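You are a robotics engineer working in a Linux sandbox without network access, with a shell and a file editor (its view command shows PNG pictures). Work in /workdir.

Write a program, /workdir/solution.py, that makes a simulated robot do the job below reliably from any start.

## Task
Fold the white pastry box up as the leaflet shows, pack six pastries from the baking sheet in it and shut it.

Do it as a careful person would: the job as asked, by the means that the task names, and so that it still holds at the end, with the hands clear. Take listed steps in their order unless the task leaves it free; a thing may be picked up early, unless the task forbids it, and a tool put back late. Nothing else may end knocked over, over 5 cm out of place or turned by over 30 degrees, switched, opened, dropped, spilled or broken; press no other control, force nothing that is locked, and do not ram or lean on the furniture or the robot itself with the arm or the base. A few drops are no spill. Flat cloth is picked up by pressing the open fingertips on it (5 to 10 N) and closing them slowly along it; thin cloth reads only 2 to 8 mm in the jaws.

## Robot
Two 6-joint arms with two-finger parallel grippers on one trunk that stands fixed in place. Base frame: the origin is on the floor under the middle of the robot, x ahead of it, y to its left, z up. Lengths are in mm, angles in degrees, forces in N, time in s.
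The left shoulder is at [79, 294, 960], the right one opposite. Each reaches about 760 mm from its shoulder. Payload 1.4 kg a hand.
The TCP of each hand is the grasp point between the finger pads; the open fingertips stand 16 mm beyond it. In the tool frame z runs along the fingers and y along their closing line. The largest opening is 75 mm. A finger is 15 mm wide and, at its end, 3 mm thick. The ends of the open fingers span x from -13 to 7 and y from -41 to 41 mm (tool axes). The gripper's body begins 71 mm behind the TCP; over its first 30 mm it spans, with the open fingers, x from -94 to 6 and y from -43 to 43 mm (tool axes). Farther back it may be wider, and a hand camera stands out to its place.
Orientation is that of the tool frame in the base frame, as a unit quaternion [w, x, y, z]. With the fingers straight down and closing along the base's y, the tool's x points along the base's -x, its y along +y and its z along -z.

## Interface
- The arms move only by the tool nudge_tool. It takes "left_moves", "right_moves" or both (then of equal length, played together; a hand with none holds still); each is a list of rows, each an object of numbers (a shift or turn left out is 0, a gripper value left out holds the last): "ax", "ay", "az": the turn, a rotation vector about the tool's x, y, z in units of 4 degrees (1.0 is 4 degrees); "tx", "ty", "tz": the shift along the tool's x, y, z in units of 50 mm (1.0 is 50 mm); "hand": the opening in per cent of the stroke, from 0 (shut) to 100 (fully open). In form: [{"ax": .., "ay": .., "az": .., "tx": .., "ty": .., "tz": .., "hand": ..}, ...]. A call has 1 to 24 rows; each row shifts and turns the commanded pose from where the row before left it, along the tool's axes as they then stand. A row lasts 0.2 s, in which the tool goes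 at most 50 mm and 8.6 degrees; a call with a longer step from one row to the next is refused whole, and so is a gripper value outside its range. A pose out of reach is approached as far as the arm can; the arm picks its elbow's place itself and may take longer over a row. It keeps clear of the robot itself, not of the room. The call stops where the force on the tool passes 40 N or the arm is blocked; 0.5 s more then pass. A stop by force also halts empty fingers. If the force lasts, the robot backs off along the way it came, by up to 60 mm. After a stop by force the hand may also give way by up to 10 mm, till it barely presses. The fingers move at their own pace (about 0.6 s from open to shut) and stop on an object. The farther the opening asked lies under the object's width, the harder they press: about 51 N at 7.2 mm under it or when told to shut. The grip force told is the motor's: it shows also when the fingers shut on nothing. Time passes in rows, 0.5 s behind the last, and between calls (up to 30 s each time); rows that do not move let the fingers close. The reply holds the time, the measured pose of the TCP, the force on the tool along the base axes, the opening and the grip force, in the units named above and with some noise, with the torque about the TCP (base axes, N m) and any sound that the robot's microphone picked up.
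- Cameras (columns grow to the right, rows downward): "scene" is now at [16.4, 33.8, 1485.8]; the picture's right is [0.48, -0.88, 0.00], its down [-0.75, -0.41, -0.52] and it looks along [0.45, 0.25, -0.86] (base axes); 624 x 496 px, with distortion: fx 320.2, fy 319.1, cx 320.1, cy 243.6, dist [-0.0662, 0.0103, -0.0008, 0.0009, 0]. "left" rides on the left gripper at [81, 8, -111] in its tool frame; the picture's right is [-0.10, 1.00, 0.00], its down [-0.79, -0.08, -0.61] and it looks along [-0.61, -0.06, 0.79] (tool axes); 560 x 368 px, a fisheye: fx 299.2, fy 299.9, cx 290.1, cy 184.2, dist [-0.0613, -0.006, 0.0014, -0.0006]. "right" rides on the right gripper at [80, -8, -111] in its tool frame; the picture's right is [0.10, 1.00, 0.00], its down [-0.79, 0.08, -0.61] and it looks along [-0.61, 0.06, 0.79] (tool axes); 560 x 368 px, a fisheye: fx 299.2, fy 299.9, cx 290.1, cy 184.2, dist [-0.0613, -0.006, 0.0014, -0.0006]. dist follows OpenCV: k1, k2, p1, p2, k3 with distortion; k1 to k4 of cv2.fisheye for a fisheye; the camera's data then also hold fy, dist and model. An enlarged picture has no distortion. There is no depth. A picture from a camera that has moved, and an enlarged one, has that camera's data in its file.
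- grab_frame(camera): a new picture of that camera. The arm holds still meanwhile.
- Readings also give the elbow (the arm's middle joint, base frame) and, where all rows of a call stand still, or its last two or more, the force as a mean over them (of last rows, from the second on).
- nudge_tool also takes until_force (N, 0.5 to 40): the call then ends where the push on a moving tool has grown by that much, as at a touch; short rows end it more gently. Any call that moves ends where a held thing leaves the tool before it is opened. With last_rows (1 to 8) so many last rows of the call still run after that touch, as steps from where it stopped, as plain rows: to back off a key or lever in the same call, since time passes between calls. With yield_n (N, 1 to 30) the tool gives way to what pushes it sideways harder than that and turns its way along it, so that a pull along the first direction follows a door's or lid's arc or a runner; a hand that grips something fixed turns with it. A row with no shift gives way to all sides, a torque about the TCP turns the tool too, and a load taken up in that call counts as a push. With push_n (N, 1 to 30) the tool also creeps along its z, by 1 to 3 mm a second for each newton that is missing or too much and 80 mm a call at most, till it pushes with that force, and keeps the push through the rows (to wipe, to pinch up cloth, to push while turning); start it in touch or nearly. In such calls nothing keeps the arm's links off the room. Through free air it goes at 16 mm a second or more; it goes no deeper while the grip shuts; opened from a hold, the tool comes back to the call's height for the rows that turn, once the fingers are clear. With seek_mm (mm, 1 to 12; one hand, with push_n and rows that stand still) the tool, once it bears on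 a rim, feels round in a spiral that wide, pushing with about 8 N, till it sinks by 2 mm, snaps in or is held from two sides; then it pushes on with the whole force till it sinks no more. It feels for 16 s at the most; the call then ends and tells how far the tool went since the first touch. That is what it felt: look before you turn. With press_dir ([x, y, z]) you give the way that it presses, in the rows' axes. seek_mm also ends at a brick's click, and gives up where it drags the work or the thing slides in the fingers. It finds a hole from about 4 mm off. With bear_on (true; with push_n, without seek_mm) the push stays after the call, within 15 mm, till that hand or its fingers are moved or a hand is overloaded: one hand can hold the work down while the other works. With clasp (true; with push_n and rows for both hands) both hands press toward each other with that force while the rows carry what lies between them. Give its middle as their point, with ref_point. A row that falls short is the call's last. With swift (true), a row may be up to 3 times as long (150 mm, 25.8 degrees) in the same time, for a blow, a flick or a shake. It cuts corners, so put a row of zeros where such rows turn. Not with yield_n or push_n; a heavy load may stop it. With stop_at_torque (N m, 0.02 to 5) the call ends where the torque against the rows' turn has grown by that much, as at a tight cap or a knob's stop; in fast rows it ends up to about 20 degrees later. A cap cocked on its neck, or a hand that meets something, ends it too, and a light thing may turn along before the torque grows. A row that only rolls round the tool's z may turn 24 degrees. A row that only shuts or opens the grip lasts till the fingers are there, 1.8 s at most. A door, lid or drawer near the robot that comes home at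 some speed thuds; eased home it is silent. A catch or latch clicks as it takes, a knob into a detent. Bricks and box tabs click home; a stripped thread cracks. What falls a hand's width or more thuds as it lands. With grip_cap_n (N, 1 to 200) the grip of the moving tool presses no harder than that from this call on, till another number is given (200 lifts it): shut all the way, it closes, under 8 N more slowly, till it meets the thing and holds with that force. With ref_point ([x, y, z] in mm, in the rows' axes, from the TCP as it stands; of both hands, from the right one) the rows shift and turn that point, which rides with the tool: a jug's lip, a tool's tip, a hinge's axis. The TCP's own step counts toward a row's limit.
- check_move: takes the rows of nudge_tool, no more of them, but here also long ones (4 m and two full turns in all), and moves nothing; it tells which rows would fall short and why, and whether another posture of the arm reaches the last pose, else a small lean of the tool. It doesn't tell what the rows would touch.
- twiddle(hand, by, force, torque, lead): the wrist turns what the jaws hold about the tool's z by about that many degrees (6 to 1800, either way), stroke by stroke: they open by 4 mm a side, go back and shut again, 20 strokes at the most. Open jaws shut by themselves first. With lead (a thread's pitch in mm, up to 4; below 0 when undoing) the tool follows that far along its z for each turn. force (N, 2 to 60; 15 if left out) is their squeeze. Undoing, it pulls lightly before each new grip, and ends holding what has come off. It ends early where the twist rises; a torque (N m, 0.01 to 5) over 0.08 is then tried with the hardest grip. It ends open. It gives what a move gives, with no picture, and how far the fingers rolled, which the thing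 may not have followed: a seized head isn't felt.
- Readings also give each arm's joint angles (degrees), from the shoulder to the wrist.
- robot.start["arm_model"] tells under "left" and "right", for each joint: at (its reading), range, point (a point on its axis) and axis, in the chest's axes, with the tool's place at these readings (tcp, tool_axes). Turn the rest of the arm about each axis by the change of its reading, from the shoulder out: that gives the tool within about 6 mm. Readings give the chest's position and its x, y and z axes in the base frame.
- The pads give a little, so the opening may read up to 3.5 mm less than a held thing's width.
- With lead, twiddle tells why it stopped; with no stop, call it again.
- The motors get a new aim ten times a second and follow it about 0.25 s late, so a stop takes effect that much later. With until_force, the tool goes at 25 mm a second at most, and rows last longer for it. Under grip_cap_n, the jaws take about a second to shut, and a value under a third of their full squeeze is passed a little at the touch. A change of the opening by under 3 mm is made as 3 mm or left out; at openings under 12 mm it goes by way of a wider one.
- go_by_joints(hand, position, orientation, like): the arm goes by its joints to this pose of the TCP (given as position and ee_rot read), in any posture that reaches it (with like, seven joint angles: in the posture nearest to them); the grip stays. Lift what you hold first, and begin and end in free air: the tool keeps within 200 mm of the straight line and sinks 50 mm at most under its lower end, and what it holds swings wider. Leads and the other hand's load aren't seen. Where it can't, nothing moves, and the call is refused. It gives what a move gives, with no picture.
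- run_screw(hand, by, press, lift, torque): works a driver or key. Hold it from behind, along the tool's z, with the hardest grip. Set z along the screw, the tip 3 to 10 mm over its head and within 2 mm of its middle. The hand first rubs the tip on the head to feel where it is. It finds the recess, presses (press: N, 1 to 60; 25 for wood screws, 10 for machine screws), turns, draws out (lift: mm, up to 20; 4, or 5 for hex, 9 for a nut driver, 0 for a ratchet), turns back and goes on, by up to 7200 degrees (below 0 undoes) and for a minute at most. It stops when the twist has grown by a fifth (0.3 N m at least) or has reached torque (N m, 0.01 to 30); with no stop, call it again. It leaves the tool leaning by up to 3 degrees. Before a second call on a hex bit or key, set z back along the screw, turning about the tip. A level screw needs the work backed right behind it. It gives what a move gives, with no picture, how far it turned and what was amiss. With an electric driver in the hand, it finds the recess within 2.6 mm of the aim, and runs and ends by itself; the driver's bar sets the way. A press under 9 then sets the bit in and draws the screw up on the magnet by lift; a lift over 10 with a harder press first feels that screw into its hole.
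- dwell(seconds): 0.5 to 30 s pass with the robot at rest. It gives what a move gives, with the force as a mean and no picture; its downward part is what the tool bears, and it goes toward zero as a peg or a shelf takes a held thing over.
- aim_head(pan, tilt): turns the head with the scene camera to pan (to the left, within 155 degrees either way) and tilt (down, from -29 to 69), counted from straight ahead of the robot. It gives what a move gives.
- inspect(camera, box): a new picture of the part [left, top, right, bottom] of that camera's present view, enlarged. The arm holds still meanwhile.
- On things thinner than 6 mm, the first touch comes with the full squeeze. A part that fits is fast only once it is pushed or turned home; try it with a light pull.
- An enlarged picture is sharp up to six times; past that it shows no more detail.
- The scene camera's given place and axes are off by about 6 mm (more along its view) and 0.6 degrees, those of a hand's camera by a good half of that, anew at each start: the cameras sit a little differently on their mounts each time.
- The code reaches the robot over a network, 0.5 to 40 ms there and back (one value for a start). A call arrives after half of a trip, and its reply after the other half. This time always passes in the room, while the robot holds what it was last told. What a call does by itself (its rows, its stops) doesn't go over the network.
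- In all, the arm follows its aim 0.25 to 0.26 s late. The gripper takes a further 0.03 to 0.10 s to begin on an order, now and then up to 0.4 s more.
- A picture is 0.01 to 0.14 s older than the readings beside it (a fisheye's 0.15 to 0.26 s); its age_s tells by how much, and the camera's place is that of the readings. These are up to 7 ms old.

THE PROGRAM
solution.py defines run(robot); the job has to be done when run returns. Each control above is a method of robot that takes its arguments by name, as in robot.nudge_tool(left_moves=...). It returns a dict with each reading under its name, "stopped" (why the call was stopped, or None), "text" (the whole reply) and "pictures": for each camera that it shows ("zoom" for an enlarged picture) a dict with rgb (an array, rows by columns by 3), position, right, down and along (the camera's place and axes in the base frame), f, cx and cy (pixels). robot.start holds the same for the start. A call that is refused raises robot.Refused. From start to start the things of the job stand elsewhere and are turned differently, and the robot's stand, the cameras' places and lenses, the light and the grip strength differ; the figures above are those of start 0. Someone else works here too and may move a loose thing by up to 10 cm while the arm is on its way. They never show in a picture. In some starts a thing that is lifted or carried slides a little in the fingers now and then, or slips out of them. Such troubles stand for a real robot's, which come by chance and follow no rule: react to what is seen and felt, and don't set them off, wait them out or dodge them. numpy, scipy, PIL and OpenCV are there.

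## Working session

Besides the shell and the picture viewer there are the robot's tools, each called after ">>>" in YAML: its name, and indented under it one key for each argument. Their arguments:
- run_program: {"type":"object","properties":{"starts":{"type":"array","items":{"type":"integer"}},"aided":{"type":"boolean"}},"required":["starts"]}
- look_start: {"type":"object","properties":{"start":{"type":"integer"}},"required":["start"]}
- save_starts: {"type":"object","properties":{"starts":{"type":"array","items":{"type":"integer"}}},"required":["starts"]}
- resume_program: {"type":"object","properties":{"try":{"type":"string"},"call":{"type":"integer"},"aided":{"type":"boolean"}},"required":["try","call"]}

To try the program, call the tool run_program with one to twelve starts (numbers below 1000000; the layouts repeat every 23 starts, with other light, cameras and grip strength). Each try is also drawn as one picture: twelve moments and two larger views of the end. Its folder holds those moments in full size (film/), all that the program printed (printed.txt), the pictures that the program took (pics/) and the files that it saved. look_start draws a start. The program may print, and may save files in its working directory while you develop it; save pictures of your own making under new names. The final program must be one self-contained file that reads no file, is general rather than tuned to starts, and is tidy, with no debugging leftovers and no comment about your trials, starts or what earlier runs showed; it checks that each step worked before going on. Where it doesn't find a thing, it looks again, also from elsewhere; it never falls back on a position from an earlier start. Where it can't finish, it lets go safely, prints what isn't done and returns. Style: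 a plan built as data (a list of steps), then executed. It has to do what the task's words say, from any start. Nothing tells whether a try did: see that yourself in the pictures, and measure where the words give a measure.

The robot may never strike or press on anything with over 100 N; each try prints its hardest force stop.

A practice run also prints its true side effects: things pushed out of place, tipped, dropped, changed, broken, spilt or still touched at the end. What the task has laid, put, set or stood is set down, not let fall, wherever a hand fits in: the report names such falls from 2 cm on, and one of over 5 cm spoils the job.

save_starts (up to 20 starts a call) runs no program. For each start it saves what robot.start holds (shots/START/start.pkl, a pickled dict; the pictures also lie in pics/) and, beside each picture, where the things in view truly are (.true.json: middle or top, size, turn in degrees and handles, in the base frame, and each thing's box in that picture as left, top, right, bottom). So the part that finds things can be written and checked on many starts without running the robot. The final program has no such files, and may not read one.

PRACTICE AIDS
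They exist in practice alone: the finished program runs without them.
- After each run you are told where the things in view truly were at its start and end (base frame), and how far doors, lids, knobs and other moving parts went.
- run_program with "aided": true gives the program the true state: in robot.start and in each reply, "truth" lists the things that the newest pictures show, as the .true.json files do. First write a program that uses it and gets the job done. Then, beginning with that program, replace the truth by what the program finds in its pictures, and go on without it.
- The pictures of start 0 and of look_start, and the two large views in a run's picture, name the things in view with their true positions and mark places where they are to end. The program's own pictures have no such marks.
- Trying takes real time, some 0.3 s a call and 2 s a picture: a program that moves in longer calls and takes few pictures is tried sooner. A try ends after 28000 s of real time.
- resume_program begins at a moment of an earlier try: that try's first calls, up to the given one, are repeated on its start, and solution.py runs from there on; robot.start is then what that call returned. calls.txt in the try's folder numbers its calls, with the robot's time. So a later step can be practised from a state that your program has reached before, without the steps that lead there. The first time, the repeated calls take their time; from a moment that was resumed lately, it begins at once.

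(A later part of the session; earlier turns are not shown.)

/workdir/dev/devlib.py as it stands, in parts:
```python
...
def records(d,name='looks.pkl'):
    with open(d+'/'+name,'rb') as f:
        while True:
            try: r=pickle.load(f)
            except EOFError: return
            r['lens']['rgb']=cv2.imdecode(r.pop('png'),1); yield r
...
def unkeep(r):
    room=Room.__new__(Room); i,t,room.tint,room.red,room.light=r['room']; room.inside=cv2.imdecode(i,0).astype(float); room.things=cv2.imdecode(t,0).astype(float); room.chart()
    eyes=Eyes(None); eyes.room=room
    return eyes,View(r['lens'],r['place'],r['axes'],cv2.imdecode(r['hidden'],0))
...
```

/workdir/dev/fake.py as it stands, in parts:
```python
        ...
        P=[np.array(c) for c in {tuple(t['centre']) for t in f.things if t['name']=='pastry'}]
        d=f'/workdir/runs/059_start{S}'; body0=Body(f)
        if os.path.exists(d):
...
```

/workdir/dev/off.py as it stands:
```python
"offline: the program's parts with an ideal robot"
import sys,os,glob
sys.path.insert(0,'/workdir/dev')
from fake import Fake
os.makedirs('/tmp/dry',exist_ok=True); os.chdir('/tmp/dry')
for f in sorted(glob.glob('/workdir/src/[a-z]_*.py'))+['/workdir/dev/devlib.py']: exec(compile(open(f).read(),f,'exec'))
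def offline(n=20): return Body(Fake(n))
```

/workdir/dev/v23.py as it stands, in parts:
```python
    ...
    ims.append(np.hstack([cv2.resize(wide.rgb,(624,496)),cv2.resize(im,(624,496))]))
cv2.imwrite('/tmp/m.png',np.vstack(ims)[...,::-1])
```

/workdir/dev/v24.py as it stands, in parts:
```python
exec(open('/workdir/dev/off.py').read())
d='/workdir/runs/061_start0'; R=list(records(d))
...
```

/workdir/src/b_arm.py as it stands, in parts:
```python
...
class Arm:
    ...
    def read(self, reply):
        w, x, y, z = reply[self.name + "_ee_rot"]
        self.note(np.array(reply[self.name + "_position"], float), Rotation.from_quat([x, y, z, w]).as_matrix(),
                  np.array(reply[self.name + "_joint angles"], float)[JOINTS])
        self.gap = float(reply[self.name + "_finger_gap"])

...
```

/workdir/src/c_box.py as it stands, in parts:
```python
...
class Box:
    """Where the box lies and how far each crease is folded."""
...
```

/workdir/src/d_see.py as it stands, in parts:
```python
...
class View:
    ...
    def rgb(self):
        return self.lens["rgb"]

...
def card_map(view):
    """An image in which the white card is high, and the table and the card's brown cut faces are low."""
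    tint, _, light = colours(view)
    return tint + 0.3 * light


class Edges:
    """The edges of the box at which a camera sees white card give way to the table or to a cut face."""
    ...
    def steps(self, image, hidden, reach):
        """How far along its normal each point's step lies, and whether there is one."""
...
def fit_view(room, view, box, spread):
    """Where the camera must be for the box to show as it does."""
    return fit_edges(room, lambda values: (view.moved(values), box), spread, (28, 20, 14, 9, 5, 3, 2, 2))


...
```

```bash
cd /workdir; cat > dev/v28.py <<'EOF'
"hand shots of a calibration with their fits"
exec(open('/workdir/dev/off.py').read())
R=[r for r in records('/workdir/runs/'+sys.argv[1].replace('_','_start')) if r['kind']=='hand'][int(sys.argv[2]):int(sys.argv[3])]; box=Box(*eval(sys.argv[4])); T=[]
for r in R:
    eyes,view=unkeep(r); fit=fit_view(eyes.room,view,box,[10,10,10,3,3,3]); v=fit.view
    e=Edges(v,box,eyes.room); off,found=e.steps(card_map(v),v.hidden,2); ok=found&(abs(off)<1.3); im=view.rgb.copy(); print(fit.matched,fit.expected,end='; ')
    for p,o in zip(e.pixels,ok): cv2.circle(im,tuple(p.round().astype(int)),1,(0,255,0) if o else (255,0,0),-1)
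    T.append(im)
cv2.imwrite('/tmp/m.png',np.vstack([np.hstack(T[i:i+2]) for i in range(0,len(T),2)])[...,::-1])
EOF
python3 dev/v28.py 063_1 10 14 489,294,-13
```

```text
157 282; 104 193; 66 180; 110 191; 
```

View /tmp/m.png

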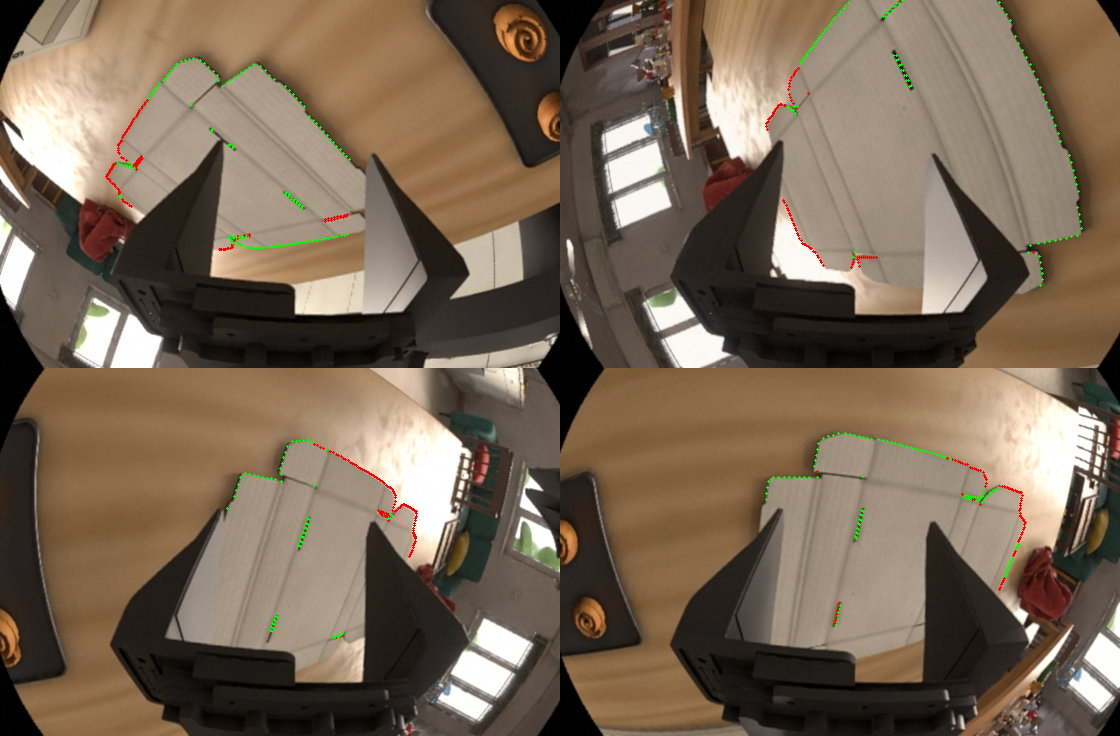

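```bash
cd /workdir; ls; ls src dev; wc -l src/*; ls runs | tail -8
```

```text
dev
old
pics
runs
shots
solution.py
src
start0
survey.py
dev:
calfit.pkl
devlib.py
e1.py
e2.py
e3.py
ed.py
f1.py
f10.py
f11.py
f12.py
f13.py
f14.py
f2.py
f3.py
f4.py
f5.py
f6.py
f7.py
f8.py
f9.py
fake.py
lg
lib0.py
mk
mont.py
off.py
sp.py
um.py
v1.py
v10.py
v11.py
v12.py
v13.py
v14.py
v15.py
v16.py
v17.py
v18.py
v19.py
v2.py
v20.py
v21.py
v22.py
v23.py
v24.py
v25.py
v26.py
v27.py
v28.py
v3.py
v4.py
v5.py
v6.py
v7.py
v8.py
v9.py
vis0.py
x1.py
x2.py
x3.py
x4.py
x5.py
x6.py
x7.py
xc.py
xr.py

src:
a_base.py
b_arm.py
c_box.py
d_see.py
e_eyes.py
f_hands.py
g_plan.py
    67 src/a_base.py
   459 src/b_arm.py
   203 src/c_box.py
   355 src/d_see.py
   264 src/e_eyes.py
   606 src/f_hands.py
   190 src/g_plan.py
  2144 total
061_start12
061_start20
061_start9
062_start20
063_start1
063_start11
063_start12
063_start20
```

```bash
cd /workdir; cat src/a_base.py src/b_arm.py
```

```text
"""Fold the white pastry box up, pack six pastries in it and shut it.

Lengths are in mm, angles in degrees, forces in N. The box frame has u toward the box's right side,
v toward its lid and w up from the table, with the origin under the middle of its base.
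"""
from contextlib import suppress
from copy import copy
from dataclasses import dataclass, field, replace
from itertools import product

import cv2
import numpy as np
from scipy.optimize import least_squares
from scipy.spatial import ConvexHull, cKDTree
from scipy.spatial.transform import Rotation

X, Y, Z = np.eye(3)


class Failed(Exception):
    """A step cannot be done or did not work."""


class OutOfReach(Failed):
    """A hand cannot get where it is needed."""


class Stopped(Failed):
    """The robot ended a move early."""


def vec(*values):
    return np.array(values, float)


def unit(a):
    return a / np.linalg.norm(a, axis=-1, keepdims=True)


def turn(rotvec):
    return cv2.Rodrigues(np.radians(np.asarray(rotvec, float)))[0]


def turn_of(matrix):
    return np.degrees(Rotation.from_matrix(matrix).as_rotvec())


def wrap(angle):
    return (angle + 180) % 360 - 180


def cross(a, b):
    a, b = np.asarray(a), np.asarray(b)
    return a[..., [1, 2, 0]] * b[..., [2, 0, 1]] - a[..., [2, 0, 1]] * b[..., [1, 2, 0]]


def frame(along, closing):
    """Tool axes with the fingers along one direction, closing as near to the other as can be."""
    z = unit(along)
    x = unit(cross(closing, z))
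    return np.column_stack([x, cross(z, x), z])


def downward(heading=0.0, pitch=0.0, lean=0.0):
    """Tool axes: fingers down, closing across the heading, pointing ahead by pitch and to the left by lean."""
    return turn(Z * heading) @ turn(X * lean) @ turn(-Y * pitch) @ np.diag([-1.0, 1.0, -1.0])


# ---------------------------------------------------------------- arms

JOINTS = [0, 1, 3, 4, 5, 6]
STIFFNESS = np.radians([80, 80, 80, 10, 10, 10])     # N m per degree
DEAD_BAND = vec(0.2, 0.45, 0.5, 0.42, 0.3, 0.32)     # what friction keeps a joint short of its aim
FLEX = 0.08 / STIFFNESS                              # give that the motors' readings do not show
TORQUE_NOISE = vec(0.7, 1, 1, 0.1, 0.1, 0.1)
AMPLE = 12.0                                         # a margin to the joints' ends past which more is no better
MOST_TRAIL = 13.0                                    # a joint that trails its aim by more counts as blocked
ELBOW_STRAIGHT = 14.0
STROKE = 75.0
TIP = vec(0, 0, 16)
TABLE = 740.0
HOVER = TABLE + 110
MOUNT_FRONT, MOUNT_TOP = 150.0, 895.0                # the plate that carries the arms
FINGER = np.array([(x, y, z) for z, wide, thick in ((16, 5, 2.5), (2, 16, 4), (-12, 28, 6), (-35, 56, 16), (-58, 85, 25))
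                   for x in np.linspace(-wide, 6, 2 + wide // 30) for y in (0, thick)], float)
BULK = np.array([(x, y, z) for x in (-94, -60, -27, 6) for y in (-45, -15, 15, 45) for z in (-68, -100, -135)]
                + [(x, y, z) for x in (70, 106) for y in (-25, 0, 25) for z in (-102, -138)] + [(20, 0, -150), (45, 0, -140)]
                + [(-44 + 45 * np.cos(a), 45 * np.sin(a), z) for a in np.arange(8) * np.pi / 4 for z in range(-165, -290, -30)])


@dataclass
class Aim:
    """The tool's point `at` lies on `point`; there it pushes on the world with `force` and twists it with `torque`."""
    point: np.ndarray
    axes: np.ndarray
    gap: float = None
    at: np.ndarray = field(default_factory=TIP.copy)
    force: np.ndarray = field(default_factory=lambda: np.zeros(3))
    torque: np.ndarray = field(default_factory=lambda: np.zeros(3))

    def about(self, at):
        """The same pose, told by another point of the tool."""
        return replace(self, point=self.point + self.axes @ (at - self.at), at=at)

    def shifted(self, shift, **changes):
        return replace(self, point=self.point + shift, **changes)

    def turned(self, origin, rotvec, **changes):
        step = turn(rotvec)
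        return replace(self, point=origin + step @ (self.point - origin), axes=step @ self.axes, **changes)

    def back(self, distance, **changes):
        """Drawn back along the fingers."""
        return self.shifted(-distance * self.axes[:, 2], **changes)

    def idle(self):
        return replace(self, force=np.zeros(3), torque=np.zeros(3))

    def tcp(self):
        return self.point - self.axes @ self.at

    def hull(self):
        """Points on the outside of the gripper, its camera and its wrist."""
        finger = FINGER + Y * (self.gap or 0) / 2
        return np.vstack([finger, finger * vec(1, -1, 1), BULK]) @ self.axes.T + self.tcp()

    def bulk(self):
        """The hull without the fingers' ends."""
        points = self.hull()
        return points[(points - self.tcp()) @ self.axes[:, 2] < -30]

    def off_plate(self):
        points = self.bulk()
        return np.maximum(points[:, 0] - MOUNT_FRONT, points[:, 2] - MOUNT_TOP).min() > 15

    def clearance(self, points):
        """About how far the points are from the hand."""
        x, y, z = ((points - self.tcp()) @ self.axes).T
        y, half = np.abs(y), (self.gap or 0) / 2
        wide, thick = np.interp(-z, [-16, 12, 58], [5, 28, 88]), np.interp(-z, [-16, 12, 55], [2.5, 6, 25])
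        parts = [(x - 6, (-wide - x) * 0.7, half - y, y - half - thick, z - 16, -71 - z),
                 (x - 8, -94 - x, y - 45, z + 66, -140 - z),
                 (x - 106, 70 - x, y - 25, z + 102, -140 - z),
                 (x - 70, -x, y - 12, z + 130, -160 - z),
                 (np.hypot(x + 44, y) - 45, z + 135, -290 - z)]
        return min(np.max(part, axis=0).min(initial=999) for part in parts)

    def toward(self, other, share):
        def mix(a, b):
            return a + (b - a) * share
        axes = turn(turn_of(other.axes @ self.axes.T) * share) @ self.axes
        return Aim(mix(self.point, other.point), axes, mix(self.gap, other.gap), mix(self.at, other.at),
                   mix(self.force, other.force), mix(self.torque, other.torque))


class Arm:
    """Kinematics of one arm, its measured errors, and what it was last told."""

    def __init__(self, start, name):
        model = start["arm_model"][name]
        chest, origin = np.array(start["chest axes"]).T, np.array(start["chest position"])
        self.name = name
        self.side = 1 if name == "left" else -1
        self.home = np.array(model["at"], float)[JOINTS]
        self.range = np.array(model["range"], float)[JOINTS]
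        self.range[2, 0] = ELBOW_STRAIGHT
        self.points = np.array(model["point"])[JOINTS] @ chest.T + origin
        self.spins = unit(np.array(model["axis"])[JOINTS] @ chest.T)
        self.home_tcp = chest @ np.array(model["tcp"]) + origin
        self.home_axes = Rotation.from_matrix(chest @ np.array(model["tool_axes"]).T).as_matrix()
        self.offset = np.zeros(6)
        self.mount = np.zeros(6)
        self.room = None
        self.tightest = AMPLE
        self.read(start)
        self.adopt(self.gap)
        self.astray = False         # whether a stop has left the robot's own command in doubt
        camera, (tcp, axes) = start["pictures"][name], self.chain(self.q)[:2]
        frame = Rotation.from_matrix(np.column_stack([camera["right"], camera["down"], camera["along"]])).as_matrix()
        self.camera = axes.T @ (camera["position"] - tcp), axes.T @ frame

    def chain(self, q):
        """TCP, tool axes, and each joint's place and axis."""
        axes, shift, points, spins = np.eye(3), np.zeros(3), [], []
        for point, spin, angle in zip(self.points, self.spins, q - self.home):
            points.append(axes @ point + shift)
            spins.append(axes @ spin)
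            step = turn(spin * angle)
            shift = shift + axes @ (point - step @ point)
            axes = axes @ step
        return axes @ self.home_tcp + shift, axes @ self.home_axes, np.array(points), np.array(spins)

    def solve(self, tcp, axes, q, margin=0.0):
        """Joint angles near q that give the pose with that margin to the joints' ends, or None."""
        low, high = self.range[:, 0] + margin, self.range[:, 1] - margin
        for _ in range(40):
            place, frame, points, spins = self.chain(q)
            error = np.r_[tcp - place, 200 * np.radians(turn_of(axes @ frame.T))]
            if np.linalg.norm(error) < 0.03:
                return q
            jacobian = np.vstack([cross(spins, place - points).T, 200 * spins.T])
            step = np.degrees(np.linalg.solve(jacobian.T @ jacobian + 30 * np.eye(6), jacobian.T @ error))
            after = np.clip(q + step * min(1.0, 20 / np.abs(step).max()), low, high)
            if np.abs(after - q).max() < 1e-4:
                break
            q = after
        return None

    def levers(self, q, at):
        """Joint torques (N m) for each newton at the tool's point `at`."""
        tcp, axes, points, spins = self.chain(q)
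        return cross(spins, tcp + axes @ at - points) / 1000

    def sag(self, q):
        tcp, axes, points, spins = self.chain(q)
        masses = [(1, 1.47, (points[1] + points[2]) / 2), (2, 0.98, (points[2] + points[3]) / 2),
                  (3, 0.47, points[4]), (4, 0.4, points[5]), (5, 0.7, tcp + axes @ vec(-26, 0, -93))]
        torque = np.zeros(6)
        for last, mass, centre in masses:
            torque[:last + 1] -= 9.81e-3 * mass * cross(spins, centre - points)[:last + 1, 2]
        return FLEX * torque

    def note(self, tcp, axes, near):
        exact = self.solve(tcp, axes, near, -5)
        self.q = near if exact is None else exact

    def read(self, reply):
        w, x, y, z = reply[self.name + "_ee_rot"]
        self.note(np.array(reply[self.name + "_position"], float), Rotation.from_quat([x, y, z, w]).as_matrix(),
                  np.array(reply[self.name + "_joint angles"], float)[JOINTS])
        self.gap = float(reply[self.name + "_finger_gap"])

    def adopt(self, gap):
        """Take the pose as read for the commanded one."""
        self.told = self.due = self.wanted = self.q.copy()
        self.slack = np.zeros(6)
        self.aim = Aim(*self.pose(), gap)

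    def load(self):
        """Joint torques with which the arm presses on something."""
        return STIFFNESS * (self.told - self.slack - self.q)

    def true_angles(self):
        return self.q + self.offset + self.sag(self.q) - FLEX * self.load()

    def pose(self, at=TIP):
        """Where the tool's point `at` truly is, and the tool's axes."""
        tcp, axes = self.chain(self.true_angles())[:2]
        return tcp + axes @ at, axes

    def push(self, at=None):
        """The force that the tool puts on the world, reckoned from how far the joints trail."""
        levers = self.levers(self.q, self.aim.at if at is None else at)
        return np.linalg.lstsq(levers / TORQUE_NOISE[:, None], self.load() / TORQUE_NOISE, rcond=None)[0]

    def bearing(self, point):
        return np.degrees(np.arctan2(*(point - self.points[0])[1::-1]))

    def middle(self, point):
        """A posture in the middle of the joints' ranges that faces the point."""
        wrist = self.chain(np.r_[self.home[:4], 90, 0])[0]
        return vec(self.home[0] + self.spins[0, 2] * wrap(self.bearing(point) - self.bearing(wrist)), 35, 95, 40, 90, 0)

    def angles_for(self, aim, near=None, margin=4.0):
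        """The readings at which the tool is truly at the aim, and the torques for its force; None out of reach."""
        q = self.solve(aim.tcp(), aim.axes, self.middle(aim.point) if near is None else near + self.offset, -4)
        if q is None:
            return None
        torque = self.levers(q, aim.at) @ aim.force + self.chain(q)[3] @ aim.torque
        q = q - self.offset - self.sag(q) + FLEX * torque
        for angles in (q, q + torque / STIFFNESS):
            if np.any(angles < self.range[:, 0] + margin) or np.any(angles > self.range[:, 1] - margin):
                return None
        return q, torque

    def row(self, gap):
        """The next row toward the joint angles that are due."""
        tcp, axes = self.chain(self.told)[:2]
        for share in 0.8 ** np.arange(20):
            told = self.due if share == 1 else self.told + share * (self.due - self.told)
            new_tcp, new_axes = self.chain(told)[:2]
            shift, angle = axes.T @ (new_tcp - tcp), turn_of(axes.T @ new_axes)
            if np.linalg.norm(shift) < 49 and np.linalg.norm(angle) < 8.4:
                break
        self.told = told
        row = dict(zip(("tx", "ty", "tz", "ax", "ay", "az"), map(float, np.r_[shift / 50, angle / 4])))
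        row["hand"] = float(np.clip(100 * gap / STROKE, 0, 100))
        return row

    def steps_to(self, aim, pace):
        """Number of rows from the last aim to this one."""
        shift = np.linalg.norm(aim.tcp() - self.aim.tcp()) + 2.5 * np.linalg.norm(aim.force - self.aim.force)
        angle = np.linalg.norm(turn_of(aim.axes @ self.aim.axes.T)) + 0.9 * np.linalg.norm(aim.force - self.aim.force)
        return int(np.ceil(max(shift / pace, angle / min(7.0, 0.5 * pace), 1)))

    def rows_to(self, aim, count):
        """Rows to the aim, with what friction and the wanted force take added to the command."""
        start = self.aim
        if abs(start.at[1] - aim.at[1]) > abs(start.gap - aim.gap) / 2 + 1 or np.any(start.at[::2] != aim.at[::2]):
            start = start.about(aim.at)
        rows = []
        for share in np.arange(1, count + 1) / count:
            between = start.toward(aim, share)
            found = self.angles_for(between, self.wanted, 0.8)
            if found is None:
                raise OutOfReach(f"the {self.name} hand cannot reach {between.point.round()}")
            rows.append(self.row_for(*found, between.gap))
        self.aim = aim
        return rows

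    def row_for(self, q, torque, gap):
        self.slack = np.clip(self.slack + 4 * (q - self.wanted), -DEAD_BAND, DEAD_BAND)
        self.wanted = q
        self.due = q + torque / STIFFNESS + self.slack
        return self.row(gap)

    def clear(self, aim, spare=7):
        """Whether the hand keeps off the robot's plate, the table and the other things on it."""
        return aim.off_plate() and (self.room is None or self.room.spare(aim.bulk()) > spare)

    def freed(self, aim, floor, things):
        """The nearest aim, higher or nearer to the shoulder, at which the hand is in free air and not under that floor."""
        inward = unit((self.points[0] - aim.point) * vec(1, 1, 0))
        lift = max(floor - aim.point[2], 0)
        for up, back in sorted(product(range(0, 130, 16), range(0, 130, 20)), key=sum):
            moved = aim.shifted(Z * (lift + up) + inward * back)
            if self.clear(moved, 15) and moved.clearance(things) > 8 and self.angles_for(moved):
                return moved
        return aim

    def swing_to(self, aim, things):
        """Aims on the way that the joints take to this one, kept as high as the lower end and clear of the things."""
        found = self.angles_for(aim)
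        if found is None:
            raise OutOfReach(f"the {self.name} hand cannot reach {aim.point.round()}")
        start, end = self.wanted + self.offset + self.sag(self.wanted), found[0] + self.offset + self.sag(found[0])
        count = max(int(np.ceil(np.abs(end - start).max() / 9)), 1)
        floor = min(self.aim.about(TIP).point[2], aim.about(TIP).point[2])
        poses = [self.chain(start + (end - start) * share)[:2] for share in np.arange(1, count) / count]
        return [self.freed(Aim(tcp + axes @ TIP, axes, aim.gap), floor, things) for tcp, axes in poses] + [aim]

    def margin(self, aims):
        """How far the joints stay from their ends on the way through the aims; below 0 where one is out of reach."""
        least, near = 90.0, None
        for aim in aims:
            found = self.angles_for(aim, near, 0.0) if self.clear(aim) else None
            if found is None:
                return -1.0
            near = found[0]
            told = near + found[1] / STIFFNESS
            if not Aim(*self.chain(told)[:2], aim.gap, np.zeros(3)).off_plate():
                return -1.0
            low, high = np.minimum(near, told) - self.range[:, 0], self.range[:, 1] - np.maximum(near, told)
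            stretch, wind_up = low[2] ** 2 / 100, 4 * (MOST_TRAIL - np.abs(told - near).max())
            least = min(least, *low, *high, stretch, wind_up)
        return least

    def best(self, options, aims_of, others=(), things=None):
        """The first option whose aims leave ample room to the joints' ends and to the other hand's aims, else the roomiest."""
        tree = cKDTree(np.vstack([aim.hull() for aim in others])) if others else None
        chosen, most = None, 2.0
        for option in options:
            aims = aims_of(option)
            score = min(AMPLE, (min(tree.query(aim.hull())[0].min() for aim in aims) - 22) / 2) if others else AMPLE
            if things is not None and score > most:
                score = min(score, 1.5 * min(aim.clearance(things) for aim in aims))
            score = min(score, self.margin(aims)) if score > most else score
            if score > most:
                chosen, most = option, score
            if most >= AMPLE:
                break
        if chosen is None:
            raise OutOfReach(f"the {self.name} hand finds no way to the work")
        self.tightest = min(self.tightest, most)
        return chosen

    def over(self, aim, height):
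        """The aim raised toward that height as far as the arm reaches, without its force."""
        free = aim.idle()
        lifts = (free.shifted(Z * lift) for lift in np.arange(height - aim.point[2], 0, -8))
        return next((lifted for lifted in lifts if self.angles_for(lifted, None, 5)), free)

    def miss(self):  #D
        return self.pose(self.aim.at)[0] - self.aim.point  #D

    def here(self):
        """An idle aim at the pose that the tool has."""
        return Aim(*self.pose(), self.aim.gap)


class Body:
    """Both arms, and the calls that move them."""

    def __init__(self, robot):
        self.robot = robot
        self.left, self.right = Arm(robot.start, "left"), Arm(robot.start, "right")
        self.arms = (self.left, self.right)
        self.reply = robot.start
        self.things = np.zeros((0, 3))      # points that a hand on its way has to clear

    def other(self, arm):
        return self.right if arm is self.left else self.left

    def take(self, reply):
        self.reply = reply
        if "heard" in reply["text"]: log("SOUND", [l for l in reply["text"].split("\n") if "heard" in l])  #D
        for arm in self.arms:
            arm.read(reply)

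    def play(self, rows, **options):
        for first in range(0, max(map(len, rows.values())), 24):
            moves = {arm.name + "_moves": part[first:first + 24] for arm, part in rows.items()}
            self.take(self.robot.nudge_tool(**moves, **options))
            if "short by" in self.reply["text"]: log("SHORT", [l for l in self.reply["text"].split("\n") if "short by" in l])  #D
            if self.reply["stopped"]:
                for arm in self.arms:
                    arm.adopt(arm.gap if arm in rows else arm.aim.gap)
                    arm.astray = True
                raise Stopped(f"a move was {self.reply['stopped']}")

    def move(self, paths, pace=35.0, rest=0, **options):
        """Lead each arm through its list of aims; the lists' items are reached together."""
        saved = {arm: dict(vars(arm)) for arm in paths}
        rows = {arm: [] for arm in paths}
        try:
            for index in range(max(map(len, paths.values()))):
                aims = {arm: path[min(index, len(path) - 1)] for arm, path in paths.items()}
                aims = {arm: aim if aim.gap is not None else replace(aim, gap=arm.aim.gap) for arm, aim in aims.items()}
                count = max(arm.steps_to(aim, pace) for arm, aim in aims.items())
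                for arm, aim in aims.items():
                    rows[arm] += arm.rows_to(aim, count)
        except Failed:
            for arm, state in saved.items():
                vars(arm).update(state)
            raise
        while any(arm.told is not arm.due for arm in paths):
            for arm in paths:
                rows[arm].append(arm.row(arm.aim.gap))
        self.play({arm: part + [{"hand": part[-1]["hand"]}] * rest for arm, part in rows.items()}, **options)

    def go(self, arm, *aims, **options):
        self.move({arm: list(aims)}, **options)

    def persist(self, paths, **options):
        """Move on although the card gives way between the fingers or holds a hand back."""
        holds = {arm: [arm.aim] for arm in self.arms if arm.aim.force.any()}
        for _ in range(3):
            with suppress(Stopped):
                return self.move(paths, **options)
            paths = {**holds, **paths}
            log("  persist", self.reply["stopped"])  #D

    def insist(self, arm, aim, **options):
        self.persist({arm: [aim]}, **options)

    def guide(self, arm, aim, drift, ways, rounds=2, pace=12):
        """Go to the aim and make up what the tool misses it by along those ways; returns the new allowance."""
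        for _ in range(rounds):
            self.insist(arm, aim.shifted(drift), pace=pace)
            miss = ways @ (arm.pose(aim.at)[0] - aim.point)
            drift = drift - 0.8 * miss @ ways
            if np.linalg.norm(miss) < 3:
                break
        return drift

    def reset(self, arm):
        """Set the robot's command anew to the one that is reckoned with here."""
        tcp, axes = arm.chain(arm.told)[:2]
        quaternion = np.roll(Rotation.from_matrix(axes).as_quat(), 1)
        with suppress(self.robot.Refused):
            self.take(self.robot.go_by_joints(hand=arm.name, position=tcp.tolist(), orientation=quaternion.tolist(),
                                              like=list(map(float, self.reply[arm.name + "_joint angles"]))))
            arm.astray = bool(self.reply["stopped"])
        log("  reset", arm.name, arm.astray, arm.told - arm.q)  #D

    def travel(self, goals, rest=0):
        """Swing each arm through free air to its aim."""
        for arm in goals:
            if np.abs(arm.told - arm.q).max() > 2: log("ASTRAY", arm.name, arm.astray, arm.told - arm.q)  #D
            if arm.astray:
                self.reset(arm)
        self.move({arm: arm.swing_to(aim, self.things) for arm, aim in goals.items()}, pace=45, rest=rest)

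    def park(self, *arms):
        """Lift the hands off the work and swing them out of the head's view."""
        goals = {arm: Aim(vec(290, arm.side * 520, TABLE + 200), downward(arm.side * 35, 15), STROKE) for arm in arms}
        goals = {arm: aim for arm, aim in goals.items() if np.linalg.norm(arm.aim.point - aim.point) > 40}
        for arm in goals:
            if arm.aim.point[2] < HOVER - 10:
                self.go(arm, arm.over(arm.aim, HOVER))
        if goals:
            self.travel(goals)

    def wait(self, seconds):
        self.take(self.robot.dwell(seconds=seconds))

    def grips(self, arm, least, most):
        return least < arm.gap < most


class Rehearsal(Body):
    """Stands in for the robot to find out whether moves are in reach; nothing moves."""

    def __init__(self, body):
        super().__init__(body.robot)
        self.left, self.right = self.arms = tuple(map(copy, body.arms))
        self.things = body.things
        for arm in self.arms:
            arm.tightest, arm.astray = AMPLE, False

    def move(self, paths, **_):
        for arm, path in paths.items():
            for aim in path:
                found = arm.angles_for(aim, arm.wanted, 1.5)
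                if found is None:
                    raise OutOfReach(f"the {arm.name} hand cannot reach {aim.point.round()}")
                arm.q = arm.wanted = found[0]
                arm.told, arm.slack = found[0] + found[1] / STIFFNESS, np.zeros(6)
                arm.aim = aim if aim.gap is not None else replace(aim, gap=arm.aim.gap)
                arm.gap = max(arm.aim.gap, CARD)

    def wait(self, seconds):
        pass

    def grips(self, arm, least, most):
        return True
```

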